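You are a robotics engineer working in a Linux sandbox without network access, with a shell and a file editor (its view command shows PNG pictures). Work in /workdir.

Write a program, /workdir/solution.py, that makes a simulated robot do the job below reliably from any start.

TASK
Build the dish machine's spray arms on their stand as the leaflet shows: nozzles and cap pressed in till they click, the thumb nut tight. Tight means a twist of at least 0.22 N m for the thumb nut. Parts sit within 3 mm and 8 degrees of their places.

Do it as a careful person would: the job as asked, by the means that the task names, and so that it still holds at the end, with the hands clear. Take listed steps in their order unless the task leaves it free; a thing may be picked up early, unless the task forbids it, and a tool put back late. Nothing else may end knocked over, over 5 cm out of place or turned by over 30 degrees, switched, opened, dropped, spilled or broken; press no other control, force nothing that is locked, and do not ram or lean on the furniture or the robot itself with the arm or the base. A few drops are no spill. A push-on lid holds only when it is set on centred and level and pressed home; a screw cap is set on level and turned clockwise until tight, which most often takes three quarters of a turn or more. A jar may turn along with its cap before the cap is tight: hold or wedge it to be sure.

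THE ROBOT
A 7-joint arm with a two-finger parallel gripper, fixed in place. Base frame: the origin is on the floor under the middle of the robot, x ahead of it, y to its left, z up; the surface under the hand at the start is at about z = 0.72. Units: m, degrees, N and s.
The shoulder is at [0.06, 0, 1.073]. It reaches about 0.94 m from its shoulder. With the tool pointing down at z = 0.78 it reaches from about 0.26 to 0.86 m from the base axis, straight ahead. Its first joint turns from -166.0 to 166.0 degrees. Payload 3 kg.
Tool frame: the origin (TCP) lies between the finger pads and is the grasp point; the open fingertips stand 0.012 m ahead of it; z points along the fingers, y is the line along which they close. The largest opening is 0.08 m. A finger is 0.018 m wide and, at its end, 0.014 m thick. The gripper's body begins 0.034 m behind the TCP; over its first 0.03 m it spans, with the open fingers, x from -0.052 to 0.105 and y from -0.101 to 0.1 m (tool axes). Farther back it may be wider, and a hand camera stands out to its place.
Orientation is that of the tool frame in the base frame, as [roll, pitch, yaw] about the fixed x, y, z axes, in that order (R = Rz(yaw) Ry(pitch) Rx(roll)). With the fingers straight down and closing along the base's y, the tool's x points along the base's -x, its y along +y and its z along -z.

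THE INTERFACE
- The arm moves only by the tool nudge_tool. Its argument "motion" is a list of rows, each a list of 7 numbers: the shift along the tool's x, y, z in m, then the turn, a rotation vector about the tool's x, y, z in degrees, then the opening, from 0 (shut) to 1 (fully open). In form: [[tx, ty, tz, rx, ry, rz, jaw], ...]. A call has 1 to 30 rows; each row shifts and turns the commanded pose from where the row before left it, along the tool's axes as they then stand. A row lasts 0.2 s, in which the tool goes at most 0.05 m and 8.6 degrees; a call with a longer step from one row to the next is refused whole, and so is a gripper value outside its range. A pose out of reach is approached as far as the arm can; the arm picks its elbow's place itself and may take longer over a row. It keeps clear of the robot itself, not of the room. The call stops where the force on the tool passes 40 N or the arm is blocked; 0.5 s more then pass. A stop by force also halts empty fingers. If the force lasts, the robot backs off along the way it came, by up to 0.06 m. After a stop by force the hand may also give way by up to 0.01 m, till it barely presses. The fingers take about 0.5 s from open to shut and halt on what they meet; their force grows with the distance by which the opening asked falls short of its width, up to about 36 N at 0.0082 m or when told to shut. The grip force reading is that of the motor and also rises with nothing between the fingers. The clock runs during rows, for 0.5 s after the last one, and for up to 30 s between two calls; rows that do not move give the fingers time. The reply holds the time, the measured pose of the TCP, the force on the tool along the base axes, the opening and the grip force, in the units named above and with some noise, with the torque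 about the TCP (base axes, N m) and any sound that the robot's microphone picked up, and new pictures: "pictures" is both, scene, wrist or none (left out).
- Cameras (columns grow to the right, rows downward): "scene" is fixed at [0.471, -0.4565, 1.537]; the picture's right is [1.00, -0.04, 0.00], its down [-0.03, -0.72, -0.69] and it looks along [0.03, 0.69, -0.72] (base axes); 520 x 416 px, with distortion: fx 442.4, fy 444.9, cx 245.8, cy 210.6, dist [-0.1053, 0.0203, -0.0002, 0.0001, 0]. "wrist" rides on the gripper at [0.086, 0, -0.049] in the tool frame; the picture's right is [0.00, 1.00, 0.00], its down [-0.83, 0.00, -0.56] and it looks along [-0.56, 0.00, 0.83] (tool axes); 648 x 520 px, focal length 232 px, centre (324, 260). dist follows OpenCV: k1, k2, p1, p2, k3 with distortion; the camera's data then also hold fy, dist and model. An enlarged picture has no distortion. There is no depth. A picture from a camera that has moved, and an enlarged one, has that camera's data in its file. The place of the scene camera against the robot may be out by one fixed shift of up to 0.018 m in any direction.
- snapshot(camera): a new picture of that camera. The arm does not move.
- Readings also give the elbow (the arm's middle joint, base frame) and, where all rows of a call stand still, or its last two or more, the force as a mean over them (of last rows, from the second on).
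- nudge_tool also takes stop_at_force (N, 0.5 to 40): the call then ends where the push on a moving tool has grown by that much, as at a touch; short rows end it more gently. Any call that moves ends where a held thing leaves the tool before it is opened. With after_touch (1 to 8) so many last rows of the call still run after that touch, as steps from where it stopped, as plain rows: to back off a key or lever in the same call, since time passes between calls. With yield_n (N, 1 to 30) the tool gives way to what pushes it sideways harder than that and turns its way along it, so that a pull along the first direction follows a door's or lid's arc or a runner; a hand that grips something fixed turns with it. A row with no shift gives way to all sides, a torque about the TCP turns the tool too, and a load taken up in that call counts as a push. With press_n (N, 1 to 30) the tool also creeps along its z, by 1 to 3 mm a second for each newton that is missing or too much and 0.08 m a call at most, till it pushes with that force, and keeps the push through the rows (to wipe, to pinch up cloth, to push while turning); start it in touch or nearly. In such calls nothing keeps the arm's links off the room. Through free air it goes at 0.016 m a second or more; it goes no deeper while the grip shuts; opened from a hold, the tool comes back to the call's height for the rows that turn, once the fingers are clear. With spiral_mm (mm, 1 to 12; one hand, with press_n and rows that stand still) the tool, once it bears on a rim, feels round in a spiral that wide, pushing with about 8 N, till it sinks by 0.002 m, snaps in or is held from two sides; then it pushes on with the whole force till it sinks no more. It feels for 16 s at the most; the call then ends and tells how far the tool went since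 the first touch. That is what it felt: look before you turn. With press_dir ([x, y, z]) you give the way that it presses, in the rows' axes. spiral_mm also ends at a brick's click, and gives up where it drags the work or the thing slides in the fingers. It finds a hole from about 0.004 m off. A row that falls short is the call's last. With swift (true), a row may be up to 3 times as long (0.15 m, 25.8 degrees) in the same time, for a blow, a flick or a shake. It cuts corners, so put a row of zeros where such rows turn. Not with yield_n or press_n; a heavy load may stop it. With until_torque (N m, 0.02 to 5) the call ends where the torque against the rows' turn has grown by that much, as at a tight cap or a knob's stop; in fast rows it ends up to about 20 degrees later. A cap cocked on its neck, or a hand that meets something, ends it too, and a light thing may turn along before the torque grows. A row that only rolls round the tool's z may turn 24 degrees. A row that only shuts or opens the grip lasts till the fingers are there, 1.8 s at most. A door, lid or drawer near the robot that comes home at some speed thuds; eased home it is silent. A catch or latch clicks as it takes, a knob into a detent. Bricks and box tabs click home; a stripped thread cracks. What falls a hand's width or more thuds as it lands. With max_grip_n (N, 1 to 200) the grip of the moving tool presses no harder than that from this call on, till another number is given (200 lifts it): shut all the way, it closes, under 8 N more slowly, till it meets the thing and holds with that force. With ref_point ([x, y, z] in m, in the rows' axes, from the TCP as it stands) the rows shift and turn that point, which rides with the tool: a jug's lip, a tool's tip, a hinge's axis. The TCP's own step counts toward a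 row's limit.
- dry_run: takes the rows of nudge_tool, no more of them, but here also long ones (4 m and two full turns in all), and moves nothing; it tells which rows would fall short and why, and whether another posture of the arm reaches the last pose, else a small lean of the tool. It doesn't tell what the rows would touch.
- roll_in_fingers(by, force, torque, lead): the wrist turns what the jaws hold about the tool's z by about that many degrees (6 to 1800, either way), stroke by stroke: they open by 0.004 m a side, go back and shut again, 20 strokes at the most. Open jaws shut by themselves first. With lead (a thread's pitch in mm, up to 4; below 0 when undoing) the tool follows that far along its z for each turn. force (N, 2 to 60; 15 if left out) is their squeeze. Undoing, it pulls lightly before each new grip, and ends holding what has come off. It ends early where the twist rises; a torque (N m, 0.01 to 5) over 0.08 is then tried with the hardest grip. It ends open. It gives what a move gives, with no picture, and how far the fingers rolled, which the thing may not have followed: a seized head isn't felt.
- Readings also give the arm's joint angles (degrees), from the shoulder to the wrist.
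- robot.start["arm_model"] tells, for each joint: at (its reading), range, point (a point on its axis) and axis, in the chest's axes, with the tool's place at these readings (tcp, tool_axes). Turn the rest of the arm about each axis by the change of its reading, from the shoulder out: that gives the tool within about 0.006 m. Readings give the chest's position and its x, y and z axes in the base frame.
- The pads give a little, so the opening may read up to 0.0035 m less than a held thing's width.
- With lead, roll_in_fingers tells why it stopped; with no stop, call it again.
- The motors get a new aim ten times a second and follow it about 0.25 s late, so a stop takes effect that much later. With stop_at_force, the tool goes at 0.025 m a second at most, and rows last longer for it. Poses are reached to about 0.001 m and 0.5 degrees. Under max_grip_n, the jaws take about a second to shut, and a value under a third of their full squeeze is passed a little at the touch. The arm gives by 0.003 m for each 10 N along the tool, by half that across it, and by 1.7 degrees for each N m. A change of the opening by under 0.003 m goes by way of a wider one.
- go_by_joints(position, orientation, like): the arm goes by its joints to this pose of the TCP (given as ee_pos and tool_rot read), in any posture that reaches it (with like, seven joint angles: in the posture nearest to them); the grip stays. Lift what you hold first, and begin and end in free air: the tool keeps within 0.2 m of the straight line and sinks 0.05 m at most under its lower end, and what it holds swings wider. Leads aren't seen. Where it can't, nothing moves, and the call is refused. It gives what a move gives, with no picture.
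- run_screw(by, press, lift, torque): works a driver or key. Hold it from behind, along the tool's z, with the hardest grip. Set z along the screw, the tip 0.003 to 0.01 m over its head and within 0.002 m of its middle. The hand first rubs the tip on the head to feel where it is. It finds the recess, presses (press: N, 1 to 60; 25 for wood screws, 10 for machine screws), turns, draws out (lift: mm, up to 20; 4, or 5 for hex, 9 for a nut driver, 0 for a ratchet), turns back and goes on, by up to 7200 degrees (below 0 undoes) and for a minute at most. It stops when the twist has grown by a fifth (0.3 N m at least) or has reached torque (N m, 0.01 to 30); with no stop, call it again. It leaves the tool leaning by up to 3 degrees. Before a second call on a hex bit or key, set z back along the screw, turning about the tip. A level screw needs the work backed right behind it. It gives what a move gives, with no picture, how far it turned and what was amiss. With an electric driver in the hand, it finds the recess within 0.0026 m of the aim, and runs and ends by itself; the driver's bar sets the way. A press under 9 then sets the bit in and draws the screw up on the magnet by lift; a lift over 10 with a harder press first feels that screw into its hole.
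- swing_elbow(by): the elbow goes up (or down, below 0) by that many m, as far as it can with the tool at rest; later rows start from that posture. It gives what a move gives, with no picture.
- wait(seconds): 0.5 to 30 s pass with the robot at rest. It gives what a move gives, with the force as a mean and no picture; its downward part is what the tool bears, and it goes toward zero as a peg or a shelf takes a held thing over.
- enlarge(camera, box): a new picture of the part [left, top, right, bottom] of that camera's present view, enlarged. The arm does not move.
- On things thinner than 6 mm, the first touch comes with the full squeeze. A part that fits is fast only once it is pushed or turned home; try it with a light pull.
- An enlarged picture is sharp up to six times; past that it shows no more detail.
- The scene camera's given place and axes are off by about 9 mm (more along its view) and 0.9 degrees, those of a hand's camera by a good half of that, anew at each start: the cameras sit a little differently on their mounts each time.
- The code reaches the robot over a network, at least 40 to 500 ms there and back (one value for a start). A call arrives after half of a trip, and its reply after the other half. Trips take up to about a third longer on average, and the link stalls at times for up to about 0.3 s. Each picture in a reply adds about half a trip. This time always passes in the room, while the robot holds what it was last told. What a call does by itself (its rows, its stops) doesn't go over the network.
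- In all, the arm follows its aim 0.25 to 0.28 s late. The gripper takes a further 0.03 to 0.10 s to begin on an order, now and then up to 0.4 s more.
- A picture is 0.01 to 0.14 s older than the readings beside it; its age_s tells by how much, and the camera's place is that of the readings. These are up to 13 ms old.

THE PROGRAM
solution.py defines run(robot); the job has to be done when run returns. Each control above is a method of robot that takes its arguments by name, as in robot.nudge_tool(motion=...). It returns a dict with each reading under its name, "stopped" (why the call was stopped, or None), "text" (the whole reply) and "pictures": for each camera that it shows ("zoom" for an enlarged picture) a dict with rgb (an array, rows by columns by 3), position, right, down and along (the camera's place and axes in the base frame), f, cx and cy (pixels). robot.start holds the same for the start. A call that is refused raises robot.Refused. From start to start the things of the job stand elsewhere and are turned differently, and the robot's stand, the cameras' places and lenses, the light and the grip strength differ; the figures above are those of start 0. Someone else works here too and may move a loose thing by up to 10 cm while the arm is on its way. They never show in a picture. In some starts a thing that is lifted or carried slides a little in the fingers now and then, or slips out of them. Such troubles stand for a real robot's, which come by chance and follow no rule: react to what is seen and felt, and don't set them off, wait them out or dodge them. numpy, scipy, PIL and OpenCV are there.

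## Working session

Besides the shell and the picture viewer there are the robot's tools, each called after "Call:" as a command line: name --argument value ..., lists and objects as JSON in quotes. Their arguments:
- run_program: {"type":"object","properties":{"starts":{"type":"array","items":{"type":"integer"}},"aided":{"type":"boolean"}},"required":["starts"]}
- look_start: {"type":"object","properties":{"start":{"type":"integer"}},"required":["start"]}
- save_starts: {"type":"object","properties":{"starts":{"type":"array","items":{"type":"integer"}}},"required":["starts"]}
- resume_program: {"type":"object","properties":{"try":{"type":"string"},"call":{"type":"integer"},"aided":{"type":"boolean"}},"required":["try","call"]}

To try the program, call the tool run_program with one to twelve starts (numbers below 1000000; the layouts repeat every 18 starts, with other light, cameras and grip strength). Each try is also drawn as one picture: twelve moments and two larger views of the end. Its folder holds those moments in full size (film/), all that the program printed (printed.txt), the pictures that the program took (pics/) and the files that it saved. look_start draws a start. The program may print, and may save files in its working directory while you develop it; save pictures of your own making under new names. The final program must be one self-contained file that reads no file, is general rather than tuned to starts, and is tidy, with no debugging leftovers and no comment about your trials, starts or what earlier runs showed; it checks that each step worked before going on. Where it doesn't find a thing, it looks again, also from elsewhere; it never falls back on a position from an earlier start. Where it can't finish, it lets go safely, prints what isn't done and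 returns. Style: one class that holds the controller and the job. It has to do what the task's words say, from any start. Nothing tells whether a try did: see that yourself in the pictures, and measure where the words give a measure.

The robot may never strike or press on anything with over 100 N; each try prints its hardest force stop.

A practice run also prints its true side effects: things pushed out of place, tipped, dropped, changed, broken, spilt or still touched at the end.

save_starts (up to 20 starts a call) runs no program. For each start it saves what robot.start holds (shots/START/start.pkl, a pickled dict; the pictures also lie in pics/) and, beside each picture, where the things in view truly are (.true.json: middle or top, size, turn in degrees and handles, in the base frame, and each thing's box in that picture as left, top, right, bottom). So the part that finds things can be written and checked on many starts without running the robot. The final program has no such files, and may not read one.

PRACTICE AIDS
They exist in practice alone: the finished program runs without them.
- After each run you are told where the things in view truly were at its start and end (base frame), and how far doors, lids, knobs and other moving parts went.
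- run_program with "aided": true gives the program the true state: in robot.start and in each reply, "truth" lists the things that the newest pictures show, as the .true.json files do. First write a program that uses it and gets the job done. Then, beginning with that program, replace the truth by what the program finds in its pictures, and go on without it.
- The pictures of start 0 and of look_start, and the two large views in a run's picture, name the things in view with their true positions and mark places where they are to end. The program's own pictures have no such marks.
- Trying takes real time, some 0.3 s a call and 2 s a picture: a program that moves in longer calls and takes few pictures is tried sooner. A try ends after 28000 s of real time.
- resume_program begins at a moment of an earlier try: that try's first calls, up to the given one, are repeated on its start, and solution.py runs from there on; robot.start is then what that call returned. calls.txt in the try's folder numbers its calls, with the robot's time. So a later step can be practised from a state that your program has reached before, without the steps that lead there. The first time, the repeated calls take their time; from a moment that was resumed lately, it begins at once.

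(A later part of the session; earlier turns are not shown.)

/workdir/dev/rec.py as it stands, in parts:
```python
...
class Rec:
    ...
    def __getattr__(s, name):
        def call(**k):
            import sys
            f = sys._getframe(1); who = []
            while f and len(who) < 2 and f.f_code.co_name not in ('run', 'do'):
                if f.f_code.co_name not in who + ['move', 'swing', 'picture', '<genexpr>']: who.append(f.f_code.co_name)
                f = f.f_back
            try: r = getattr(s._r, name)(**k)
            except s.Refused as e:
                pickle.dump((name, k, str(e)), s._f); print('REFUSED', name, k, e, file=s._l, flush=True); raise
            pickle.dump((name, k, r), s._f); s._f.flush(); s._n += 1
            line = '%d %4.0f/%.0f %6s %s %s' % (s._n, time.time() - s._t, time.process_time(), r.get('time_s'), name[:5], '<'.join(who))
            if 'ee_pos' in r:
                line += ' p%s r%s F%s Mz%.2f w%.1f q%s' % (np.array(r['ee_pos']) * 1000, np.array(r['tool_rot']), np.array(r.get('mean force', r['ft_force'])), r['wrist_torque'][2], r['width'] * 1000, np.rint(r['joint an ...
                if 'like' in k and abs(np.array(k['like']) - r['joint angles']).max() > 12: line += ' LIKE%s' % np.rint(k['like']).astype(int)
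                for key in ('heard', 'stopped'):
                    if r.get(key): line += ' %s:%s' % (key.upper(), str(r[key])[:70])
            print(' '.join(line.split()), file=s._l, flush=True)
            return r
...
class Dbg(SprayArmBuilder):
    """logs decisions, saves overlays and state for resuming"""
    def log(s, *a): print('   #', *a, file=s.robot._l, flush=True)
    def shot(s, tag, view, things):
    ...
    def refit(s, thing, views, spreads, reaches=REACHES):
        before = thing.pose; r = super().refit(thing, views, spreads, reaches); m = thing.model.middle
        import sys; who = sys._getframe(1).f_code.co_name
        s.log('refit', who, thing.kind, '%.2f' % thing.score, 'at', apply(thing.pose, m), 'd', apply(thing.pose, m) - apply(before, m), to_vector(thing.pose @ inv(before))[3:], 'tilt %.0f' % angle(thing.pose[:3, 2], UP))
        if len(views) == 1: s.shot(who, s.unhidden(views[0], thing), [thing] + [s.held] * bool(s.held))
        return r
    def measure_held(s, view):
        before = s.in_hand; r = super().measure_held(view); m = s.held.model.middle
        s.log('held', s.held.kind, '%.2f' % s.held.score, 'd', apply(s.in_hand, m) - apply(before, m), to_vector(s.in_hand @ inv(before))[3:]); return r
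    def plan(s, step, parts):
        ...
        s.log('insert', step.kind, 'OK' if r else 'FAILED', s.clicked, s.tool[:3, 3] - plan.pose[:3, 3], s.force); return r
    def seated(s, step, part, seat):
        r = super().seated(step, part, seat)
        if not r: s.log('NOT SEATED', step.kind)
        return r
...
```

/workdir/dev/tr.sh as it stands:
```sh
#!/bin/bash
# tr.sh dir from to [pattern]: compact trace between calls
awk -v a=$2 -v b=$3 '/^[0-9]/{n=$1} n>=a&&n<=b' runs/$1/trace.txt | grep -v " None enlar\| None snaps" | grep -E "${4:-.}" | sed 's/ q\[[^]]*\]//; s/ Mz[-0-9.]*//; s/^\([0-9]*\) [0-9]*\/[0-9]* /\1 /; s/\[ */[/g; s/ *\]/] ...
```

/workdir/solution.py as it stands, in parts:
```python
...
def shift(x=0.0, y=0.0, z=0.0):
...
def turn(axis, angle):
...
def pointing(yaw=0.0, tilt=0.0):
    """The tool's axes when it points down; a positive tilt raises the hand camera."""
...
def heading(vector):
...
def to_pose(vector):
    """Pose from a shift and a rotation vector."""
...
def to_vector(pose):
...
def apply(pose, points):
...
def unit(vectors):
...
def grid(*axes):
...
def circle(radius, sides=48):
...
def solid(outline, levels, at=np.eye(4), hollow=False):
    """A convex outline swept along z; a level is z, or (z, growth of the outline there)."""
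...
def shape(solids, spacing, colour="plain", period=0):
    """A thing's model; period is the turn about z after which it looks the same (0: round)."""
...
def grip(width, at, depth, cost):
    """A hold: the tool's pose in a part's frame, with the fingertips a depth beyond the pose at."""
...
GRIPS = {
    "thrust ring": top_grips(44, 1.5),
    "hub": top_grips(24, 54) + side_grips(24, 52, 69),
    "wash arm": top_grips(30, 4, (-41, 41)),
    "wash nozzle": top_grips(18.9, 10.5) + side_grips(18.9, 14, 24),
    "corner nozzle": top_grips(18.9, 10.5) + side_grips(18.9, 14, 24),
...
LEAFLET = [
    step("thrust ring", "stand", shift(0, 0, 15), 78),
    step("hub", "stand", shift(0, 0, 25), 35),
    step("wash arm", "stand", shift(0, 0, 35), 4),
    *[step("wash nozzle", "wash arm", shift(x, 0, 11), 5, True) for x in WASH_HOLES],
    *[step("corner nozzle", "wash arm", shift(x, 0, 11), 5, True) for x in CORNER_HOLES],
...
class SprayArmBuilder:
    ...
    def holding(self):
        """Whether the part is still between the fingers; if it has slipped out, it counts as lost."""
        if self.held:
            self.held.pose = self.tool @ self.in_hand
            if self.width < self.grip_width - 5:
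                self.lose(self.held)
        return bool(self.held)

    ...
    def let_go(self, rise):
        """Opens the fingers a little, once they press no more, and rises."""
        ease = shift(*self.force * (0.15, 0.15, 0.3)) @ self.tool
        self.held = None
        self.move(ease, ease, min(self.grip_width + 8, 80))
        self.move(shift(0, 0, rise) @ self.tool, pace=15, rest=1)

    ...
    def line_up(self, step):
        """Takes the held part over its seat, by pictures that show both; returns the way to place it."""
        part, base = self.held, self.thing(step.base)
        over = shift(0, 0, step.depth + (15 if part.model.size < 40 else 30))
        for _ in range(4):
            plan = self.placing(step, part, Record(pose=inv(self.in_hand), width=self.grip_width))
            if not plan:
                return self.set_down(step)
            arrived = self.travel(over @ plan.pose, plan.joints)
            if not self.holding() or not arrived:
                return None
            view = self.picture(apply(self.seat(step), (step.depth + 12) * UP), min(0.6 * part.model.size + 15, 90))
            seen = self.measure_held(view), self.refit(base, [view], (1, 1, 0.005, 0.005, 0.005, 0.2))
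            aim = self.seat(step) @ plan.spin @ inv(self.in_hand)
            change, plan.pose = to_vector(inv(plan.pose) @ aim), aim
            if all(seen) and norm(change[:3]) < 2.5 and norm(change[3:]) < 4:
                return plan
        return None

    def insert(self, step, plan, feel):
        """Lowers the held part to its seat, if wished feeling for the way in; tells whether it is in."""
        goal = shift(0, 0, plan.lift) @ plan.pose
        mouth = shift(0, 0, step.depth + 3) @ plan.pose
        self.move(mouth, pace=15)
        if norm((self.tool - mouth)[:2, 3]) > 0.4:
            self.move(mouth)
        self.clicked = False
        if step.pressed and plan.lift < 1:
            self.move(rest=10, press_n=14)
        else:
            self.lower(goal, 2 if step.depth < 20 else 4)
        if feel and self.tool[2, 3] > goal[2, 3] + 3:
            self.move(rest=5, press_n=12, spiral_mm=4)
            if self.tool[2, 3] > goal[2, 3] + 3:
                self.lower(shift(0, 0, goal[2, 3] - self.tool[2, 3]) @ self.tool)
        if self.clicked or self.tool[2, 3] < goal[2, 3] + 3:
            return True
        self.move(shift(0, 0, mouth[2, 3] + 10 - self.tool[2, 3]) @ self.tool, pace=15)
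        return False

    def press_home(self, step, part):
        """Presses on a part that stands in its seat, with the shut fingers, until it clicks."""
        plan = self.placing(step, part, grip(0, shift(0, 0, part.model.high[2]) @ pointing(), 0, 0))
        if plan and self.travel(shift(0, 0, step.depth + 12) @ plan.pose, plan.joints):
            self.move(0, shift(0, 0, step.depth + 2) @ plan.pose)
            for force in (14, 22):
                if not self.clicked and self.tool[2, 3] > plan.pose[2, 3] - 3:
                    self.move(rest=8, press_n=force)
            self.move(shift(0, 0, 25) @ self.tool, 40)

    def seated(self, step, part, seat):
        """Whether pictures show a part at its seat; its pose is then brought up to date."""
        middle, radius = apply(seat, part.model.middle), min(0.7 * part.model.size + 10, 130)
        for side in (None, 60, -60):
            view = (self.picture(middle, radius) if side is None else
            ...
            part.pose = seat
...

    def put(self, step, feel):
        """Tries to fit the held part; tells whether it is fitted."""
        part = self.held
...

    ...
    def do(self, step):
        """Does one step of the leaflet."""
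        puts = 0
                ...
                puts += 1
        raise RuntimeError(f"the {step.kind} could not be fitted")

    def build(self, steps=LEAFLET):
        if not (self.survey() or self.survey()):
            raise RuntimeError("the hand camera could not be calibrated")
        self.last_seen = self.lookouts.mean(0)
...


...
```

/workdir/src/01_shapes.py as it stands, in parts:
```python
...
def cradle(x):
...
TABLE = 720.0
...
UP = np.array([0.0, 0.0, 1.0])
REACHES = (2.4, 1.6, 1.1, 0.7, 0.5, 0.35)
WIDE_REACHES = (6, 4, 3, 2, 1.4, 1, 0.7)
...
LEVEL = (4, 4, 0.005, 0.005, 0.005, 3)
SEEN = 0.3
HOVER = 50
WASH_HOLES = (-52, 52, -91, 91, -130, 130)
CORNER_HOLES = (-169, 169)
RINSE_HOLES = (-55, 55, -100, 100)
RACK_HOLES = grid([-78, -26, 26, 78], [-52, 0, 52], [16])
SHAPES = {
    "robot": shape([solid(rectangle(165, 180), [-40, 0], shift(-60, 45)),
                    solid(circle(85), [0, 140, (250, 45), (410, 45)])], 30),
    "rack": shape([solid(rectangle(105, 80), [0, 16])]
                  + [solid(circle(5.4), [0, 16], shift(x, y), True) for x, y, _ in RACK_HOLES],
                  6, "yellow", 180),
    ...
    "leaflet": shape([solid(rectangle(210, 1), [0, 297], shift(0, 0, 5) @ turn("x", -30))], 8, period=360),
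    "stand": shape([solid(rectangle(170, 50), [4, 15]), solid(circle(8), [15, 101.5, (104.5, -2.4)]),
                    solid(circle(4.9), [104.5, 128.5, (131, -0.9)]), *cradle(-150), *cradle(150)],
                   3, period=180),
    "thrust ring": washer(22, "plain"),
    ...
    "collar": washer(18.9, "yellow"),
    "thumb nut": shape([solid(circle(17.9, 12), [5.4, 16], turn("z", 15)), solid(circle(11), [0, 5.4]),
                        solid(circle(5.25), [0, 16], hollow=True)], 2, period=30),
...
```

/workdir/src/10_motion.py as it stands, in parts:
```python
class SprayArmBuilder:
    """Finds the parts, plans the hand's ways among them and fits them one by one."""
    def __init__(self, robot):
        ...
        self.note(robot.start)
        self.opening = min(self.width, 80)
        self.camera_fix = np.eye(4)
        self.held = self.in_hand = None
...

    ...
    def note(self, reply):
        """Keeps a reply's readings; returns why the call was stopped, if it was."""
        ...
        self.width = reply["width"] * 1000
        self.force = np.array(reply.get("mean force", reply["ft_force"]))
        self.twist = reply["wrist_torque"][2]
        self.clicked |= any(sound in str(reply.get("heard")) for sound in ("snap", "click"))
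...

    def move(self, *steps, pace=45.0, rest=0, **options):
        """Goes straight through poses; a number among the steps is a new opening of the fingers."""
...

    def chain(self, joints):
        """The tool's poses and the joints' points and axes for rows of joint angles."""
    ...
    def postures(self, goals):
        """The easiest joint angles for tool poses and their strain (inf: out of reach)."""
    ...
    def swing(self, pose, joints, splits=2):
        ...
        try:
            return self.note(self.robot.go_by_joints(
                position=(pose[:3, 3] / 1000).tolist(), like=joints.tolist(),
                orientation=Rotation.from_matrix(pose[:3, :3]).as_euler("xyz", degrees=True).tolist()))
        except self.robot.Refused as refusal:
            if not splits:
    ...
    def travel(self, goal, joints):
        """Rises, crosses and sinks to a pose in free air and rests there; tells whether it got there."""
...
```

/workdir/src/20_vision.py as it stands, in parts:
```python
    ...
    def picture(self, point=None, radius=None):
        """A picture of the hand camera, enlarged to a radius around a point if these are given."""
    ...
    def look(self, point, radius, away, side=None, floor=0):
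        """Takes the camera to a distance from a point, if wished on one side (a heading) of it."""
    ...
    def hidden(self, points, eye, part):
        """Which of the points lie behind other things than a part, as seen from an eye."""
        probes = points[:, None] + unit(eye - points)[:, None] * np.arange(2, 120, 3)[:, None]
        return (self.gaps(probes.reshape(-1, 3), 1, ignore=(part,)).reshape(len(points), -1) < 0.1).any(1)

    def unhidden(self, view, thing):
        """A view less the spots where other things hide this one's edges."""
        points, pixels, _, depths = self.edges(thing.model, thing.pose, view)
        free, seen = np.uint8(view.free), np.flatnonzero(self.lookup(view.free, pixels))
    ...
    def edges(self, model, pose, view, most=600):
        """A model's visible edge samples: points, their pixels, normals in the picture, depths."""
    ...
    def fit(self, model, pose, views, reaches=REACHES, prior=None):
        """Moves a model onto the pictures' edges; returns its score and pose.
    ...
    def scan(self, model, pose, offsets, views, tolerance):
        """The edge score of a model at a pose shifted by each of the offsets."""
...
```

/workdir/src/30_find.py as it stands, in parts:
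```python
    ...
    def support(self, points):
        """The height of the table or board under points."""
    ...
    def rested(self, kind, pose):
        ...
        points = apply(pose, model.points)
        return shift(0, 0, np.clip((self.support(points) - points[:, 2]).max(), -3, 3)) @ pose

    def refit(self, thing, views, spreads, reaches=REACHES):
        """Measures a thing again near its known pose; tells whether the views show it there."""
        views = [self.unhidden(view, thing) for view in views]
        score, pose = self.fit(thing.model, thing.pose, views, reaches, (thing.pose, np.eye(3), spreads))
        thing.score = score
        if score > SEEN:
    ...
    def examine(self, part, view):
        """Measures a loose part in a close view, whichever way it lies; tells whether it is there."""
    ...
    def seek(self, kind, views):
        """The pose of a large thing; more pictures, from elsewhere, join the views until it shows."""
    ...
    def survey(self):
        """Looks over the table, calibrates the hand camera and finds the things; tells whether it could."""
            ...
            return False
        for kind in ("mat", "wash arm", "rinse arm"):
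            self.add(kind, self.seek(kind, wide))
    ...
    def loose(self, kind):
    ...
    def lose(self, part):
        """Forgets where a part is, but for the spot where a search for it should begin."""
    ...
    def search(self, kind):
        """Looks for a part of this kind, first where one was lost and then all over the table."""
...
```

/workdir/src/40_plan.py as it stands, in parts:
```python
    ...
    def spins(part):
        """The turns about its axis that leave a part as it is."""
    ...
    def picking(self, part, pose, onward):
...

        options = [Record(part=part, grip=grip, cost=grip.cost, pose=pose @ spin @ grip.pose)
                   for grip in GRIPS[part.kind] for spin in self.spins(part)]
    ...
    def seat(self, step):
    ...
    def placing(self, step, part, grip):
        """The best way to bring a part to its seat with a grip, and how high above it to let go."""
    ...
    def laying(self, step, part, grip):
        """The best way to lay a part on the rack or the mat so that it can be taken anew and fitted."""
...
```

```bash
cd /workdir && python3 - <<'E'
def sub(p,a,b):
    s=open(p).read(); assert s.count(a)==1,(p,a,s.count(a)); open(p,'w').write(s.replace(a,b))
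p='src/10_motion.py'
sub(p,'''        self.opening = min(self.width, 80)
''','''        self.aim, self.opening = self.tool, min(self.width, 80)
''')
sub(p,'''np.array(reply.get("mean force", reply["ft_force"]))''','''np.array(reply["ft_force"])''')
s=open(p).read(); a=s.index('    def move('); b=s.index('    def chain(')
s=s[:a]+'''    def send(self, rows, **options):
        """Runs rows of a shift, a turn and an opening; returns why they were stopped, if they were."""
        for first in range(0, len(rows), 30):
            batch = np.array(rows[first:first + 30], float)
            motion = (batch / (1000, 1000, 1000, 1, 1, 1, 80)).tolist()
            stopped = self.note(self.robot.nudge_tool(motion=motion, **options))
            for row in batch:
                self.aim = self.aim @ to_pose(row[:6])
            if stopped:
                self.aim = self.tool
                return stopped
            unloaded = shift(*-self.force * GIVE) @ self.tool
            if "press_n" in options or norm(to_vector(inv(unloaded) @ self.aim)) > 4:
                self.aim = unloaded
        return None

    def move(self, *steps, pace=45.0, rest=0, **options):
        """Goes straight through poses; a number among the steps is a new opening of the fingers."""
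        rows, at = [], self.aim
        for step in steps:
            if np.isscalar(step):
                self.opening = step
                rows.append([0] * 6 + [step])
                continue
            way = to_vector(inv(at) @ step)
            count = int(max(norm(way[:3]) / pace, norm(way[3:]) / 8)) + 1
            for k in range(count):
                along = way[:3] @ to_pose(way * k / count)[:3, :3]
                rows.append([*along / count, *way[3:] / count, self.opening])
            at = step
        return self.send(rows + [[0] * 6 + [self.opening]] * rest, **options)

    def roll(self, by, pace, pitch=0.0, **options):
        """Turns the tool about its z and follows a thread's pitch."""
        count = int(abs(by) / pace) + 1
        return self.send([[0, 0, pitch * by / 360 / count, 0, 0, by / count, self.opening]] * count, **options)

'''+s[b:]
open(p,'w').write(s)
sub(p,'''            return self.note(self.robot.go_by_joints(
                position=(pose[:3, 3] / 1000).tolist(), like=joints.tolist(),
                orientation=Rotation.from_matrix(pose[:3, :3]).as_euler("xyz", degrees=True).tolist()))
''','''            stopped = self.note(self.robot.go_by_joints(
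                position=(pose[:3, 3] / 1000).tolist(), like=joints.tolist(),
                orientation=Rotation.from_matrix(pose[:3, :3]).as_euler("xyz", degrees=True).tolist()))
            self.aim = self.tool if stopped else pose
            return stopped
''')
p='src/01_shapes.py'
sub(p,'''HOVER = 50
''','''HOVER = 50
GIVE = np.array([0.15, 0.15, 0.4])
PITCH = 1.5
NUT_HOME = 104
''')
sub(p,'''solid(circle(8), [15, 101.5, (104.5, -2.4)]),
                    solid(circle(4.9), [104.5, 128.5, (131, -0.9)]), *cradle(-150), *cradle(150)],
                   3, period=180),''','''solid(circle(8), [15, 100.5, (104.5, -2.2)]),
                    solid(circle(4.9), [104.5, 128.5, (131, -0.9)]), *cradle(-150), *cradle(150)],
                   3, period=180),
    "spindle tip": shape([solid(circle(4.9), [108, 128.5, (131, -0.9)])], 1),''')
p='src/20_vision.py'
sub(p,'''        probes = points[:, None] + unit(eye - points)[:, None] * np.arange(2, 120, 3)[:, None]
''','''        steps = np.arange(2, min(norm(eye - points[0]), 250), 3)
        probes = points[:, None] + unit(eye - points)[:, None] * steps[:, None]
''')
sub(p,'''    def unhidden(self, view, thing):
        """A view less the spots where other things hide this one's edges."""
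        points, pixels, _, depths = self.edges(thing.model, thing.pose, view)''','''    def unhidden(self, view, thing, model):
        """A view less the spots where other things hide the edges of this one's model."""
        points, pixels, _, depths = self.edges(model, thing.pose, view)''')
p='src/30_find.py'
sub(p,'''    def refit(self, thing, views, spreads, reaches=REACHES):
        """Measures a thing again near its known pose; tells whether the views show it there."""
        views = [self.unhidden(view, thing) for view in views]
        score, pose = self.fit(thing.model, thing.pose, views, reaches, (thing.pose, np.eye(3), spreads))
''','''    def refit(self, thing, views, spreads, reaches=REACHES, detail=None):
        """Measures a thing, or a detail of it, near its known pose; tells whether the views show it there."""
        model = detail or thing.model
        views = [self.unhidden(view, thing, model) for view in views]
        score, pose = self.fit(model, thing.pose, views, reaches, (thing.pose, np.eye(3), spreads))
''')
sub(p,'''        return shift(0, 0, np.clip((self.support(points) - points[:, 2]).max(), -3, 3)) @ pose
''','''        rise = (self.support(points) - points[:, 2]).max()
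        return shift(0, 0, np.clip(rise, -3, 3) * (rise > -8)) @ pose
''')
E
cat > src/50_job.py <<'E'
    # ---- The job ----

    def holding(self):
        """Whether the part is still between the fingers; if it has slipped out, it counts as lost."""
        if self.held:
            self.held.pose = self.tool @ self.in_hand
            if self.width < self.grip_width - 5:
                self.lose(self.held)
        return bool(self.held)

    def lower(self, goal, pace=4.0, touches=2):
        """Goes to a pose with care and stops at a firm touch; tells whether the tool got there."""
        for _ in range(touches):
            if not self.move(goal, pace=pace, stop_at_force=8):
                break
        return norm((self.tool - goal)[:3, 3]) < 3

    def let_go(self, rise):
        """Opens the fingers a little, once they press no more, and rises."""
        self.held = None
        self.move(self.tool, self.tool, min(self.grip_width + 8, 80))
        self.move(shift(0, 0, rise) @ self.aim, pace=15, rest=1)

    def fetch(self, step):
        """Tries to take a part for a step."""
        self.search(step.kind)
        plan = self.plan(step, self.loose(step.kind))
        part = plan.part if plan else self.loose(step.kind)[0]
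        for _ in range(3):
            if not plan:
                return self.lose(part)
            hover = shift(*HOVER * plan.back) @ plan.pose
            self.opening = max(self.opening, plan.opening)
            if not self.travel(hover, plan.joints):
                return None
            view = self.picture(apply(part.pose, part.model.middle), min(0.7 * part.model.size + 10, 110))
            plan = self.examine(part, view) and self.plan(step, [part])
            if plan and norm(to_vector(inv(hover) @ shift(*HOVER * plan.back) @ plan.pose)) < 12:
                break
        else:
            return None
        self.opening, self.grip_width = plan.opening, plan.grip.width
        self.move(shift(*HOVER * plan.back) @ plan.pose, shift(*28 * plan.back) @ plan.pose)
        if self.lower(plan.pose):
            self.move(0)
        if self.opening or abs(self.width + 0.7 - self.grip_width) > 3:
            return self.let_go(40)
        self.held, self.in_hand = part, inv(self.tool) @ plan.pose @ inv(plan.grip.pose)
        self.in_hand[1, 3] = 0
        self.taken = plan
        return self.move(shift(0, 0, 25) @ self.aim, pace=9)

    def set_down(self, plan=None):
        """Lays the held part down as planned, or else where it was taken."""
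        part, plan = self.held, plan or self.taken
        if self.travel(shift(0, 0, 25) @ plan.pose, plan.joints) and self.holding():
            self.lower(plan.pose, 2)
            part.pose = plan.rest
            self.let_go(40)

    def measure_held(self, view):
        """Finds how the part sits in the fingers, in which it may have slid; tells whether it shows."""
        part, model = self.held, self.held.model
        views = [Record(**{**vars(view), "free": np.ones_like(view.free)})]
        prior = part.pose, (self.tool @ inv(self.taken.pose))[:3, :3], (1.5, 1.5, 0.05, 3, 3, 3)
        score, pose = self.fit(model, part.pose, views, REACHES, prior)
        offsets = grid(range(-10, 11), [0], range(-10, 11)) @ self.tool[:3, :3].T
        swung = [self.tool @ turn("y", k * min(6, 500 / model.size)) @ self.in_hand for k in range(-6, 7)]
        scores = np.array([self.scan(model, start, offsets, views, 0.8) for start in swung])
        i, j = np.unravel_index(scores.argmax(), scores.shape)
        slid_score, slid = self.fit(model, shift(*offsets[j]) @ swung[i], views, REACHES + REACHES[2:])
        self.debug = score, slid_score, (apply(slid, model.middle) - apply(pose, model.middle)) @ self.tool[:3, :3]
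        if slid_score > score + 0.03 and norm(apply(slid, model.middle) - apply(pose, model.middle)) > 2:
            score, pose = slid_score, slid
        part.score = score
        if score > SEEN:
            part.pose, self.in_hand = pose, inv(self.tool) @ pose
        return score > SEEN

    def measure_base(self, base, view):
        """Measures the stand by its spindle's tip, or an arm on it; tells whether the view shows it."""
        detail = SHAPES["spindle tip"] if base.kind == "stand" else None
        return self.refit(base, [view], (1, 1, 0.005, 0.005, 0.005, 0.005 if detail else 0.5), REACHES, detail)

    def find_work(self):
        """Looks for the stand anew and takes along the parts that are fitted on it."""
        stand = self.thing("stand")
        before, middle = stand.pose, stand.pose[:3, 3]
        views = [self.look(middle, None, 380, heading(-middle) + side) for side in (-40, 40)]
        if not self.refit(stand, views, LEVEL, WIDE_REACHES):
            stand.pose = self.seek("stand", views)
            stand.pose = stand.pose @ turn("z", 180 * (stand.pose[:3, 0] @ before[:3, 0] < 0))
        for thing in self.things:
            if thing.fitted:
                thing.pose = stand.pose @ inv(before) @ thing.pose
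                if "arm" in thing.kind:
                    self.refit(thing, views, LEVEL, WIDE_REACHES)

    def line_up(self, step):
        """Takes the held part over its seat, by pictures that show both; returns the way to place it."""
        part, base = self.held, self.thing(step.base)
        over = shift(0, 0, step.depth + (17 if part.model.size < 40 else 34))
        for attempt in range(5):
            plan = self.placing(step, part, Record(pose=inv(self.in_hand), width=self.grip_width))
            if not plan:
                return self.set_down(self.laying(step, part, Record(pose=inv(self.in_hand), width=self.grip_width)))
            away = np.sign(plan.pose[:3, 1] @ (plan.pose - self.thing("leaflet").pose)[:3, 3])
            aside = shift(0, 55 * away * (part.model.size > 75))
            arrived = self.travel(over @ plan.pose @ aside, plan.joints)
            if not self.holding() or not arrived:
                return None
            held = self.measure_held(self.picture(apply(part.pose, part.model.middle), min(0.6 * part.model.size + 12, 90)))
            there = self.measure_base(base, self.picture(apply(self.seat(step), (step.depth - 3) * UP), 32))
            aim = self.seat(step) @ plan.spin @ inv(self.in_hand)
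            change, plan.pose = to_vector(inv(plan.pose) @ aim), aim
            if held and there and norm(change[:3]) < 2.5 and norm(change[3:]) < 4:
                plan.over = over @ aim
                return plan
            if attempt == 2 and not there:
                self.find_work()
        return self.set_down()

    def insert(self, step, plan, feel):
        """Lowers the held part to its seat, if wished feeling for the way in; tells whether it is in."""
        goal = shift(0, 0, plan.lift) @ plan.pose
        self.move(plan.over, plan.over, shift(0, 0, step.depth + 3) @ plan.pose, pace=20, rest=1)
        if not self.holding():
            return False
        self.clicked = False
        if step.pressed and plan.lift < 1:
            self.move(rest=10, press_n=14)
        else:
            for _ in range(3):
                if self.lower(goal, 2 if step.depth < 20 else 4, 1):
                    break
                goal[:2, 3] = self.tool[:2, 3]
        if feel and not self.clicked and self.tool[2, 3] > goal[2, 3] + 3:
            self.move(rest=5, press_n=12, spiral_mm=4)
            if self.tool[2, 3] > goal[2, 3] + 3:
                self.lower(shift(0, 0, goal[2, 3] - self.tool[2, 3]) @ self.tool)
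        if self.clicked or self.tool[2, 3] < goal[2, 3] + 3:
            return True
        self.move(shift(0, 0, plan.over[2, 3] - self.tool[2, 3]) @ self.tool, pace=15)
        return False

    def press_home(self, step, part):
        """Presses on a part that stands in its seat, with the shut fingers, until it clicks."""
        plan = self.placing(step, part, grip(0, shift(0, 0, part.model.high[2]) @ pointing(), 0, 0))
        if plan and self.travel(shift(0, 0, step.depth + 12) @ plan.pose, plan.joints):
            self.move(0, shift(0, 0, step.depth + 2) @ plan.pose)
            for force in (14, 22):
                if not self.clicked and self.tool[2, 3] > plan.pose[2, 3] - 3:
                    self.move(rest=8, press_n=force)
            self.move(shift(0, 0, 25) @ self.tool, 40)

    def seated(self, part, seat):
        """Whether pictures show a part at its seat; its pose is then brought up to date."""
        middle, radius = apply(seat, part.model.middle), min(0.7 * part.model.size + 10, 130)
        for side in (None, 60, -60):
            view = (self.picture(middle, radius) if side is None else
                    self.look(middle, radius, 200, heading(self.tool[:3, 0]) + side))
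            part.pose = seat
            if self.refit(part, [view], (0.3, 0.3, 2, 1, 1, 4), (5, 3.5) + REACHES):
                error = to_vector(inv(seat) @ part.pose)
                part.pose = seat @ turn("z", error[5])
                if norm(error[:3]) < 2 and norm(error[3:5 + (part.model.period > 30)]) < 6:
                    return True
        return False

    def put(self, step, feel):
        """Tries to fit the held part; tells whether it is fitted."""
        part = self.held
        plan = self.line_up(step)
        if not (plan and self.insert(step, plan, feel)):
            return False
        part.pose = self.seat(step)
        self.let_go(30)
        if step.pressed and not self.clicked:
            self.press_home(step, part)
        part.fitted = self.seated(part, self.seat(step)) or (step.pressed and self.clicked)
        return part.fitted

    def snug(self):
        """Turns the held nut on in small steps while it resists; returns the twist that it bore."""
        twists = [0.0]
        while len(twists) < 30 and twists[-1] < 0.31 and (len(twists) < 5 or max(twists[-3:]) > 0.08):
            self.roll(3 if twists[-1] > 0.15 else 7, 4, PITCH)
            twists.append(np.mean([self.robot.wait(seconds=0.5)["wrist_torque"][2] for _ in range(3)]))
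        return max(twists[-1] - 0.04, *np.convolve(twists, (0.5, 0.5)))

    def tighten(self):
        """Screws the thumb nut down, stroke by stroke, until it is tight."""
        nut, stand = self.thing("thumb nut"), self.thing("stand")
        hold = min(GRIPS[nut.kind], key=lambda grip: grip.cost)
        home = stand.pose @ shift(0, 0, NUT_HOME)
        rise, stiff, twist = (nut.pose - home)[2, 3], False, 0.0
        poses = np.array([nut.pose @ spin @ hold.pose for spin in self.spins(nut)])
        joints, strain = self.postures(poses)
        k = np.argmin(strain + abs(joints[:, 6] - self.arm.low[6] - 40) / 10)
        if not self.travel(shift(0, 0, 25) @ poses[k], joints[k]):
            raise RuntimeError("the thumb nut is out of reach")
        begin = shift(0, 0, -rise) @ poses[k]
        for _ in range(24):
            self.move(shift(0, 0, rise) @ begin, 0, pace=10)
            start = self.joints[6]
            if stiff:
                twist, stiff = self.snug(), False
            else:
                stiff = self.roll(239, 24, PITCH, until_torque=0.17)
            rise = max(rise - PITCH * (self.joints[6] - start) / 360, 0)
            self.move(hold.width + 12)
            if twist > 0.25:
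                break
            self.roll(start - self.joints[6], 24)
        self.move(shift(0, 0, 40) @ self.aim, rest=1)
        if twist <= 0.25 or not self.seated(nut, home):
            raise RuntimeError("the thumb nut is not tight")
        arm = self.thing("rinse arm")
        view = self.look(arm.pose[:3, 3], 130, 230, heading(arm.pose[:3, 1] * (arm.pose[:3, 1] @ self.tool[:3, 0])))
        self.refit(arm, [view], (0.5, 0.5, 0.005, 0.005, 0.005, 5), (9, 7) + WIDE_REACHES)

    def do(self, step):
        """Does one step of the leaflet."""
        puts = 0
        for _ in range(14):
            if not self.holding():
                self.fetch(step)
            elif self.put(step, puts > 0):
                return
            else:
                puts += 1
        raise RuntimeError(f"the {step.kind} could not be fitted")

    def build(self, todo):
        """Does the steps in their order and strikes each from the list once it is done."""
        while todo:
            self.do(todo[0])
            if todo[0].kind == "thumb nut":
                self.tighten()
            del todo[0]

    def run(self):
        todo = list(LEAFLET)
        try:
            if not (self.survey() or self.survey()):
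                raise RuntimeError("the hand camera could not be calibrated")
            self.last_seen = self.lookouts.mean(0)
            self.build(todo)
            print("The spray arms are built.")
        except (RuntimeError, self.robot.Refused) as trouble:
            print(f"Stopped: {trouble}. Not done: {', '.join(step.kind for step in todo)}.")
            if self.holding():
                self.set_down()
        self.move(shift(0, 0, max(TABLE + 220 - self.tool[2, 3], 0)) @ self.tool)


def run(robot):
    SprayArmBuilder(robot).run()
E
python3 - <<'E'
def sub(p,a,b):
    s=open(p).read(); assert s.count(a)==1,(p,a,s.count(a)); open(p,'w').write(s.replace(a,b))
sub('/workdir/src/40_plan.py','Record(part=part, grip=grip, cost=grip.cost,','Record(part=part, rest=pose, grip=grip, cost=grip.cost,')
p='/workdir/dev/rec.py'
sub(p,'''spreads, reaches=REACHES):
        before = thing.pose; r = super().refit(thing, views, spreads, reaches)''','''spreads, reaches=REACHES, detail=None):
        before = thing.pose; r = super().refit(thing, views, spreads, reaches, detail)''')
sub(p,'''s.unhidden(views[0], thing), [thing] + [s.held] * bool(s.held))''','''s.unhidden(views[0], thing, thing.model), [thing])''')
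sub(p,'''to_vector(s.in_hand @ inv(before))[3:]); return r''','''to_vector(s.in_hand @ inv(before))[3:], 'free %.2f %.2f' % s.debug[:2], s.debug[2]); s.shot('held', view, [s.held]); return r''')
sub(p,'''    def seated(s, step, part, seat):
        r = super().seated(step, part, seat)
        if not r: s.log('NOT SEATED', step.kind)''','''    def snug(s):
        r = super().snug(); s.log('snug %.3f' % r); return r
    def find_work(s): s.log('FIND WORK'); super().find_work()
    def set_down(s, plan=None): s.log('SET DOWN', bool(plan)); super().set_down(plan)
    def press_home(s, step, part): s.log('PRESS HOME'); super().press_home(step, part)
    def seated(s, part, seat):
        r = super().seated(part, seat)
        if not r: s.log('NOT SEATED', part.kind)''')
sub(p,"['move', 'swing', 'picture', '<genexpr>']","['move', 'send', 'swing', 'picture', '<genexpr>', '<listcomp>', 'build']")
sub(p,"r.get('mean force', r['ft_force'])","r['ft_force']")
E
cat > dev/x3.py <<'E'
def run(robot):
    import traceback
    robot=Rec(robot); b=Dbg(robot)
    try:
        b.run(); b.log('END', sum(t.fitted for t in b.things), 'fitted')
    except Exception: print('# CRASH', traceback.format_exc(),file=robot._l,flush=True); raise
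E
python3 dev/build.py dev/rec.py dev/x3.py && python3 -m pyflakes solution.py
```

```text
python3.13: No module named pyflakes
```

Call:
run_program --starts '[29,31,34,35]'

```text
start 29: the program ran to its end; ended at 336 s after 257 calls; force stops 0; side effects: none; picture: runs/017_start29/film.png
truly, at the start (base frame, m): spindle stand middle [0.533, 0.334, 0.785], turned -44.0 degrees; thrust ring middle [0.366, 0.554, 0.733], turned -51.0 degrees; square hub middle [0.447, 0.613, 0.759], turned -115.0 degrees; long wash arm middle [0.437, 0.24, 0.73], turned -45.0 degrees; square spacer middle [0.361, 0.701, 0.736], turned -51.0 degrees; short rinse arm middle [0.145, 0.576, 0.735], turned -141.0 degrees; bronze collar middle [0.276, 0.486, 0.733], turned 49.0 degrees; thumb nut middle [0.517, 0.527, 0.728], turned -55.0 degrees; spindle cap middle [0.293, 0.588, 0.736], turned 170.0 degrees; wash nozzle middle [0.542, 0.045, 0.732], turned 144.0 degrees; wash nozzle middle [0.516, 0.085, 0.732], turned -148.0 degrees; wash nozzle middle [0.92, 0.079, 0.732], turned 34.0 degrees; wash nozzle middle [0.674, 0.339, 0.732], turned -94.0 degrees; wash nozzle middle [0.855, 0.03, 0.732], turned 1.0 degrees; wash nozzle middle [0.408, 0.19, 0.732], turned 172.0 degrees; corner nozzle middle [0.66, 0.182, 0.732], turned 124.0 degrees
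truly, at the end (base frame, m): spindle stand middle [0.533, 0.334, 0.785], turned -44.0 degrees; thrust ring middle [0.533, 0.334, 0.74], turned -51.0 degrees; square hub middle [0.533, 0.334, 0.779], turned -134.0 degrees; long wash arm middle [0.46, 0.269, 0.738], turned -40.0 degrees; square spacer middle [0.361, 0.701, 0.736], turned -51.0 degrees; short rinse arm middle [0.145, 0.576, 0.735], turned -141.0 degrees; bronze collar middle [0.276, 0.486, 0.733], turned 49.0 degrees; thumb nut middle [0.517, 0.527, 0.728], turned -55.0 degrees; wash nozzle middle [0.542, 0.045, 0.732], turned 144.0 degrees; wash nozzle middle [0.516, 0.085, 0.732], turned -148.0 degrees; wash nozzle middle [0.92, 0.079, 0.732], turned 34.0 degrees; wash nozzle middle [0.674, 0.339, 0.732], turned -94.0 degrees; wash nozzle middle [0.855, 0.03, 0.732], turned 1.0 degrees; wash nozzle middle [0.408, 0.19, 0.732], turned 172.0 degrees; corner nozzle middle [0.66, 0.182, 0.732], turned 124.0 degrees; corner nozzle middle [0.856, 0.178, 0.732], turned 24.0 degrees
Stopped: the wash arm could not be fitted. Not done: wash arm, wash nozzle, wash nozzle, wash nozzle, wash nozzle, wash nozzle, wash nozzle, corner nozzle, corner nozzle, spacer, rinse arm, collar, thumb nut, rinse nozzle, rinse nozzle, rinse nozzle, rinse nozzle, cap.

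start 31: the program ran to its end; ended at 801 s after 556 calls; force stops 0; side effects: none; picture: runs/017_start31/film.png
truly, at the start (base frame, m): spindle stand middle [0.478, -0.09, 0.785], turned -90.0 degrees; thrust ring middle [0.601, -0.004, 0.725], turned -131.0 degrees; square hub middle [0.478, 0.287, 0.763], turned 133.0 degrees; long wash arm middle [0.313, -0.097, 0.73], turned -90.0 degrees; square spacer middle [0.579, 0.265, 0.74], turned 48.0 degrees; short rinse arm middle [0.463, 0.376, 0.735], turned -177.0 degrees; bronze collar middle [0.246, 0.125, 0.725], turned -168.0 degrees; thumb nut middle [0.463, 0.119, 0.728], turned -27.0 degrees; spindle cap middle [0.277, 0.39, 0.729], turned 84.0 degrees; wash nozzle middle [0.274, -0.433, 0.732], turned 7.0 degrees; wash nozzle middle [0.401, -0.223, 0.732], turned -153.0 degrees; wash nozzle middle [0.24, -0.065, 0.732], turned -156.0 degrees; wash nozzle middle [0.617, -0.273, 0.732], turned 10.0 degrees; wash nozzle middle [0.443, -0.575, 0.732], turned -112.0 degrees; wash nozzle middle [0.607, -0.469, 0.732], turned 148.0 degrees; corner nozzle middle [0.585, -0.227, 0.732], turned 2.0 degrees
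truly, at the end (base frame, m): spindle stand middle [0.478, -0.09, 0.785], turned -90.0 degrees; long wash arm middle [0.477, -0.09, 0.765], turned -90.0 degrees; square spacer middle [0.477, -0.091, 0.787], turned -2.0 degrees; short rinse arm middle [0.477, -0.09, 0.806], turned 176.0 degrees; bronze collar middle [0.478, -0.091, 0.819], turned 155.0 degrees; thumb nut middle [0.478, -0.09, 0.832], turned -125.0 degrees; spindle cap middle [0.478, -0.09, 0.85], turned -58.0 degrees; wash nozzle middle [0.477, -0.181, 0.778], turned 7.0 degrees; wash nozzle middle [0.477, -0.038, 0.778], turned -83.0 degrees; wash nozzle middle [0.478, 0.04, 0.778], turned -165.0 degrees; wash nozzle middle [0.477, -0.142, 0.778], turned -24.0 degrees; wash nozzle middle [0.477, 0.001, 0.778], turned -127.0 degrees; wash nozzle middle [0.477, -0.22, 0.778], turned 101.0 degrees; corner nozzle middle [0.477, -0.259, 0.778], turned -21.0 degrees; corner nozzle middle [0.478, 0.079, 0.778], turned 137.0 degrees; rinse nozzle middle [0.577, -0.097, 0.817], turned -174.0 degrees
The spray arms are built.

start 34: the program ran to its end; ended at 596 s after 399 calls; force stops 0; side effects: none; picture: runs/017_start34/film.png
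truly, at the start (base frame, m): spindle stand middle [0.403, 0.447, 0.785], turned -43.0 degrees; thrust ring middle [0.105, 0.6, 0.733], turned -103.0 degrees; square hub middle [0.063, 0.47, 0.759], turned -91.0 degrees; long wash arm middle [0.283, 0.312, 0.73], turned -45.0 degrees; square spacer middle [0.231, 0.666, 0.74], turned 8.0 degrees; short rinse arm middle [0.081, 0.68, 0.736], turned 45.0 degrees; bronze collar middle [-0.016, 0.528, 0.725], turned -14.0 degrees; thumb nut middle [0.438, 0.556, 0.728], turned -150.0 degrees; spindle cap middle [0.181, 0.833, 0.729], turned -158.0 degrees; wash nozzle middle [0.327, 0.194, 0.732], turned 145.0 degrees; wash nozzle middle [0.513, 0.01, 0.732], turned -58.0 degrees; wash nozzle middle [0.382, 0.142, 0.732], turned -142.0 degrees; wash nozzle middle [0.6, 0.349, 0.732], turned 144.0 degrees; wash nozzle middle [0.67, 0.032, 0.732], turned 86.0 degrees; wash nozzle middle [0.448, 0.236, 0.732], turned -84.0 degrees; corner nozzle middle [0.694, 0.248, 0.732], turned 21.0 degrees
truly, at the end (base frame, m): spindle stand middle [0.403, 0.447, 0.785], turned -43.0 degrees; thrust ring middle [0.403, 0.446, 0.74], turned -125.0 degrees; square hub middle [0.403, 0.447, 0.779], turned -133.0 degrees; long wash arm middle [0.403, 0.447, 0.765], turned -44.0 degrees; square spacer middle [0.403, 0.447, 0.787], turned -43.0 degrees; short rinse arm middle [0.403, 0.447, 0.807], turned 47.0 degrees; bronze collar middle [0.403, 0.446, 0.82], turned -6.0 degrees; thumb nut middle [0.438, 0.556, 0.728], turned -150.0 degrees; spindle cap middle [0.181, 0.833, 0.729], turned -158.0 degrees; wash nozzle middle [0.469, 0.384, 0.778], turned 117.0 degrees; wash nozzle middle [0.497, 0.357, 0.778], turned -53.0 degrees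; wash nozzle middle [0.337, 0.509, 0.778], turned -132.0 degrees; wash nozzle middle [0.365, 0.483, 0.778], turned -163.0 degrees; wash nozzle middle [0.309, 0.536, 0.778], turned 151.0 degrees; wash nozzle middle [0.441, 0.411, 0.778], turned 146.0 degrees; corner nozzle middle [0.526, 0.33, 0.778], turned 14.0 degrees
Stopped: the thumb nut could not be fitted. Not done: thumb nut, rinse nozzle, rinse nozzle, rinse nozzle, rinse nozzle, cap.

start 35: the program ran to its end; ended at 784 s after 546 calls; force stops 0; side effects: none; picture: runs/017_start35/film.png
truly, at the start (base frame, m): spindle stand middle [0.601, 0.066, 0.785], turned -84.0 degrees; thrust ring middle [0.368, 0.473, 0.725], turned -77.0 degrees; square hub middle [0.56, 0.394, 0.763], turned -148.0 degrees; long wash arm middle [0.408, 0.06, 0.73], turned -90.0 degrees; square spacer middle [0.535, 0.586, 0.732], turned 62.0 degrees; short rinse arm middle [0.567, 0.47, 0.736], turned -5.0 degrees; bronze collar middle [0.361, 0.324, 0.725], turned 109.0 degrees; thumb nut middle [0.442, 0.323, 0.736], turned 112.0 degrees; spindle cap middle [0.675, 0.404, 0.736], turned 81.0 degrees; wash nozzle middle [0.358, 0.157, 0.732], turned -14.0 degrees; wash nozzle middle [0.47, -0.379, 0.732], turned -150.0 degrees; wash nozzle middle [0.469, -0.064, 0.732], turned 160.0 degrees; wash nozzle middle [0.746, -0.058, 0.732], turned -134.0 degrees; wash nozzle middle [0.357, -0.087, 0.732], turned 48.0 degrees; wash nozzle middle [0.547, -0.397, 0.732], turned 98.0 degrees; corner nozzle middle [0.711, -0.387, 0.732], turned -143.0 degrees
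truly, at the end (base frame, m): spindle stand middle [0.601, 0.066, 0.785], turned -84.0 degrees; thrust ring middle [0.601, 0.066, 0.74], turned -149.0 degrees; square hub middle [0.601, 0.067, 0.779], turned -176.0 degrees; long wash arm middle [0.601, 0.067, 0.765], turned -85.0 degrees; square spacer middle [0.601, 0.066, 0.787], turned 3.0 degrees; short rinse arm middle [0.601, 0.067, 0.806], turned 2.0 degrees; bronze collar middle [0.601, 0.066, 0.819], turned 93.0 degrees; thumb nut middle [0.601, 0.066, 0.832], turned 7.0 degrees; spindle cap middle [0.601, 0.066, 0.85], turned -9.0 degrees; wash nozzle middle [0.606, 0.015, 0.778], turned -132.0 degrees; wash nozzle middle [0.613, -0.063, 0.778], turned -151.0 degrees; wash nozzle middle [0.596, 0.118, 0.778], turned -152.0 degrees; wash nozzle middle [0.592, 0.157, 0.778], turned -149.0 degrees; wash nozzle middle [0.609, -0.024, 0.778], turned 104.0 degrees; wash nozzle middle [0.588, 0.196, 0.778], turned -131.0 degrees; corner nozzle middle [0.616, -0.102, 0.778], turned 174.0 degrees
The spray arms are built.
```

```bash
cd /workdir; grep -n "STEP" runs/017_start29/trace.txt; dev/tr.sh 017_start29 64 112 | cut -c1-170; echo; grep -A14 "STEP 14" runs/017_start34/trace.txt | grep '#'
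```

```text
61:   # STEP 0 thrust ring call 30
86:   # STEP 1 hub call 46
111:   # STEP 2 wash arm call 62
64 119.0 go_by travel<fetch p[464.4 207.8 814.5] r[175.9 -9.9 136.] F[0.6 0.4 0.1] w43.5
65 120.2 travel<fetch p[464.2 207.5 788.7] r[175.9 -9.9 135.9] F[0.3 0.2 0.] w43.5
 # refit examine wash arm 0.62 at [437.4 240.1 731.5] d [0.5 0. -0.2] [-0.5 1.2 -0.1] tilt 3
 # plan wash arm 0.2s cost 7.1 grip 6.6 risk 0.0 open 14 tilt 11 lift 3.1 [467.3 209.9 738.5]
67 121.8 fetch p[466.7 209.4 766.1] r[177.2 -10.6 135.7] F[-0.4 0.2 -0.3] w43.5
68 123.8 lower<fetch p[468. 209.5 738.8] r[177.2 -10.6 135.7] F[-0.4 -0.6 0.2] w43.5
69 124.9 fetch p[467.8 209.4 738.8] r[177.3 -10.6 135.7] F[-0.3 -0.2 0.8] w30.6
70 126.3 fetch p[467.5 209.9 765.6] r[177.1 -10.5 135.7] F[1.7 -0.2 0.5] w21.1
 # LOSE wash arm [437.4 241. 748.3]
71 127.4 go_by travel<look p[467.2 210.7 765.4] r[177.1 -10.5 136.] F[-0.4 0.1 -0.1] w0.0 LIKE[36 -14 0 147 0 47 51] STOPPED:the held thing left the tool; the commanded p
 # TRAVEL FAILED [408.2 248.8 990.5]
72 129.4 go_by travel<look p[406.8 240.9 990.6] r[-180. 0.2 -179.8] F[-1.4 0.5 0.2] w0.0
73 130.7 travel<look p[407. 240.9 990.6] r[-180. 0.1 -179.9] F[0.7 0.2 0.5] w0.0
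77 133.9 go_by travel<look p[422.4 214.8 990.4] r[179.7 0.1 -119.9] F[0.2 -0.7 -0.2] w0.0
78 135.2 travel<look p[422.5 214.9 990.4] r[179.7 0.1 -120.] F[0. 0.4 -0.4] w0.0
 # refit search rinse nozzle 0.69 at [590.5 158.1 732.2] d [1.6 -0.5 0.2] [-0.2 -2.6 0.4] tilt 3
 # refit search rinse nozzle 0.67 at [811.8 233.6 732.] d [0.7 0.3 -0.] [0. -0.5 0.2] tilt 1
 # refit search corner nozzle 0.56 at [660.7 181.9 731.9] d [1.1 -0.9 -0.1] [-1.8 -0.5 0.5] tilt 2
 # refit search wash nozzle 0.61 at [541.8 45. 732.4] d [0.6 0.3 0.4] [-1. -1.2 1.8] tilt 2
 # refit search thumb nut 0.70 at [516.4 526.4 728.] d [-0. 0.1 -0.] [0.8 -0.6 -0.2] tilt 1
 # refit search collar 0.65 at [275. 487.4 733.] d [-0.1 1.3 0.] [-0.6 -0.2 -0.3] tilt 1
 # refit search wash nozzle 0.63 at [407.2 189.4 732.2] d [0.1 0.3 0.2] [-0.6 -0.3 3.] tilt 1
 # refit search wash nozzle 0.64 at [515.9 85. 732.5] d [1.1 -0.2 0.5] [-0.6 -1.9 0.9] tilt 2
 # add wash arm 1.00 [440.4 242. 731.4] tilt 18
 # refit search wash arm 0.63 at [440.5 242.3 730.] d [0.2 0.3 -1.4] [-0.7 0.3 -0.1] tilt 17
 # plan wash arm 0.3s NONE
 # LOSE wash arm [442.7 244.3 720.5]
82 140.3 go_by travel<look p[413. 252.7 990.4] r[-180. 0.2 165.] F[-0.3 -0.7 0.8] w0.0
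83 141.6 travel<look p[413. 252.7 990.5] r[-180. 0.2 165.1] F[0.2 -0.4 0.3] w0.0
87 145.1 go_by travel<look p[428.1 218.1 990.3] r[179.8 -0.2 -119.9] F[1.4 0.3 0.3] w0.0
88 146.4 travel<look p[427.3 218.1 990.4] r[179.8 -0.1 -120.] F[0.5 -0.3 0.2] w0.0
 # refit search rinse nozzle 0.70 at [590.5 158. 732.] d [-0. -0.1 0.] [0.2 -2.8 0.7] tilt 3
 # refit search rinse nozzle 0.68 at [811.6 233.2 731.9] d [-0.2 -0.3 -0.1] [0.6 -1.1 0.2] tilt 1
 # refit search corner nozzle 0.62 at [660.8 182.4 731.9] d [0.1 0.4 -0.1] [1.5 -1.9 0.3] tilt 2
 # refit search wash nozzle 0.63 at [541.7 44.8 732.2] d [-0.1 -0.2 0.2] [-0.4 -0.1 -1.6] tilt 0
 # refit search collar 0.65 at [274.9 487.1 733.] d [-0.1 -0.3 -0.] [-0.8 -0.4 1.4] tilt 1
 # refit search wash nozzle 0.61 at [407.2 189.3 732.2] d [-0. -0.1 0.2] [-1.8 -0.4 1.4] tilt 2
 # refit search wash nozzle 0.64 at [515.8 84.7 732.2] d [-0.1 -0.3 0.2] [-1. -1.5 2.5] tilt 2
 # add wash arm 1.00 [438.7 240.7 731.6] tilt 6
 # refit search wash arm 0.68 at [439.1 241. 731.] d [0.5 0.2 -0.6] [0.3 -0.4 0.] tilt 7
 # plan wash arm 0.1s cost 8.1 grip 6.6 risk 0.0 open 14 tilt 12 lift 3.1 [409. 270.8 738.3]
92 150.6 go_by travel<fetch p[404.5 267.6 787.8] r[-173.2 -9.9 -47.] F[-0.2 -0.5 0.4] w0.0
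93 152.0 travel<fetch p[404.7 267.1 787.9] r[-173.2 -9.9 -47.1] F[-0.3 0.8 -0.8] w43.3
 # refit examine wash arm 0.69 at [439.4 241.1 731.1] d [0.3 0.1 0.] [-1.2 1.8 0.1] tilt 5
 # plan wash arm 0.2s cost 7.3 grip 6.6 risk 0.0 open 14 tilt 11 lift 3.1 [409.4 271. 738.7]
95 153.6 fetch p[407.5 269.7 766.7] r[-175. -9.6 -46.8] F[0.2 0.7 0.5] w43.3
96 155.6 lower<fetch p[408.2 271.5 739.3] r[-175. -9.6 -46.8] F[-0.4 -0.6 -0.3] w43.3
97 157.2 fetch p[408. 271.3 739.5] r[-175.2 -9.6 -46.7] F[-0.3 -1.2 0.7] w30.7
98 158.4 fetch p[408.5 270.7 763.6] r[-175.4 -9.4 -46.7] F[0.1 0.2 -4.2] w30.0
99 160.2 go_by travel<line_up p[463. 325.5 903.5] r[-179.8 -9.9 -44.8] F[-0.2 0. 0.2] w0.0
100 161.1 travel<line_up p[462.9 325.7 903.] r[-179.8 -9.9 -44.8] F[0.3 -1.3 -0.3] w0.0 STOPPED:stopped in row 1: the held thing left the tool; the commanded pose is
 # TRAVEL FAILED [463.1 325.5 903.]
 # LOSE wash arm [493.9 295. 884.7]
101 164.8 go_by travel<look p[463.6 295. 990.2] r[-180. 0. -180.] F[-0.4 0.2 -0.6] w0.0
102 166.1 travel<look p[463.7 295.1 990.7] r[-180. 0. -179.9] F[0.2 -0.6 0.6] w0.0
106 169.7 go_by travel<look p[486.4 265.1 990.8] r[-180. 0.1 -105.] F[-0.2 -0.1 0.6] w0.0
107 170.9 travel<look p[486.3 265.2 990.8] r[-180. 0.1 -105.] F[0.4 1.3 0.6] w0.0
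 # refit search rinse nozzle 0.00 at [590.5 158. 732.] d [0. 0. 0.] [0. 0. -0.] tilt 0
 # LOSE rinse nozzle [590.5 158. 720.]
 # refit search corner nozzle 0.68 at [660.8 181.8 732.1] d [0. -0.6 0.1] [-0.6 -1.8 0.6] tilt 2
 # refit search wash nozzle 0.65 at [542.3 44.1 732.1] d [0.6 -0.7 0.1] [-3.9 -1.8 0.] tilt 4
 # refit search thumb nut 0.71 at [516.8 527. 728.] d [0.4 0.5 0.] [1. -0.5 1.3] tilt 1
 # refit search collar 0.64 at [274.5 487.3 733.] d [-0.4 0.2 0.] [-0.2 -0.8 -0.5] tilt 1
 # refit search wash nozzle 0.65 at [407.1 189.4 732.2] d [-0.1 0.1 0.2] [-1.7 1.1 1.6] tilt 2
 # refit search wash nozzle 0.71 at [516.3 84.2 732.1] d [0.5 -0.5 0.1] [-3.8 -1.6 -0.5] tilt 4
 # refit search wash nozzle 0.54 at [674.2 339.1 732.1] d [0.3 0. 0.1] [0.6 -0.9 -0.4] tilt 1
 # add wash arm 1.00 [453.6 265.9 732.] tilt 6
 # refit search wash arm 0.69 at [453.8 266. 731.1] d [0.2 0.2 -0.9] [0.5 -0.4 -0.] tilt 6
 # add rinse nozzle 0.46 [601.1 178.3 728.] tilt 90
 # plan wash arm 0.1s cost 7.8 grip 6.6 risk 0.0 open 14 tilt 12 lift 3.1 [420.8 292.7 738.5]
111 176.2 go_by travel<fetch p[417.3 289.2 812.9] r[-173.9 -10. -41.] F[0. 1. -0.2] w0.0
112 177.5 travel<fetch p[416.7 289. 788.7] r[-173.9 -9.9 -41.1] F[1. -0.3 -1.1] w44.3

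   # STEP 14 thumb nut call 267
   # plan thumb nut 2.3s NONE
   # LOSE thumb nut [439.1 556.2 720. ]
   # add thumb nut 0.75 [438.9 556.  728. ] tilt 0
```

View /workdir/runs/017_start31/film.png

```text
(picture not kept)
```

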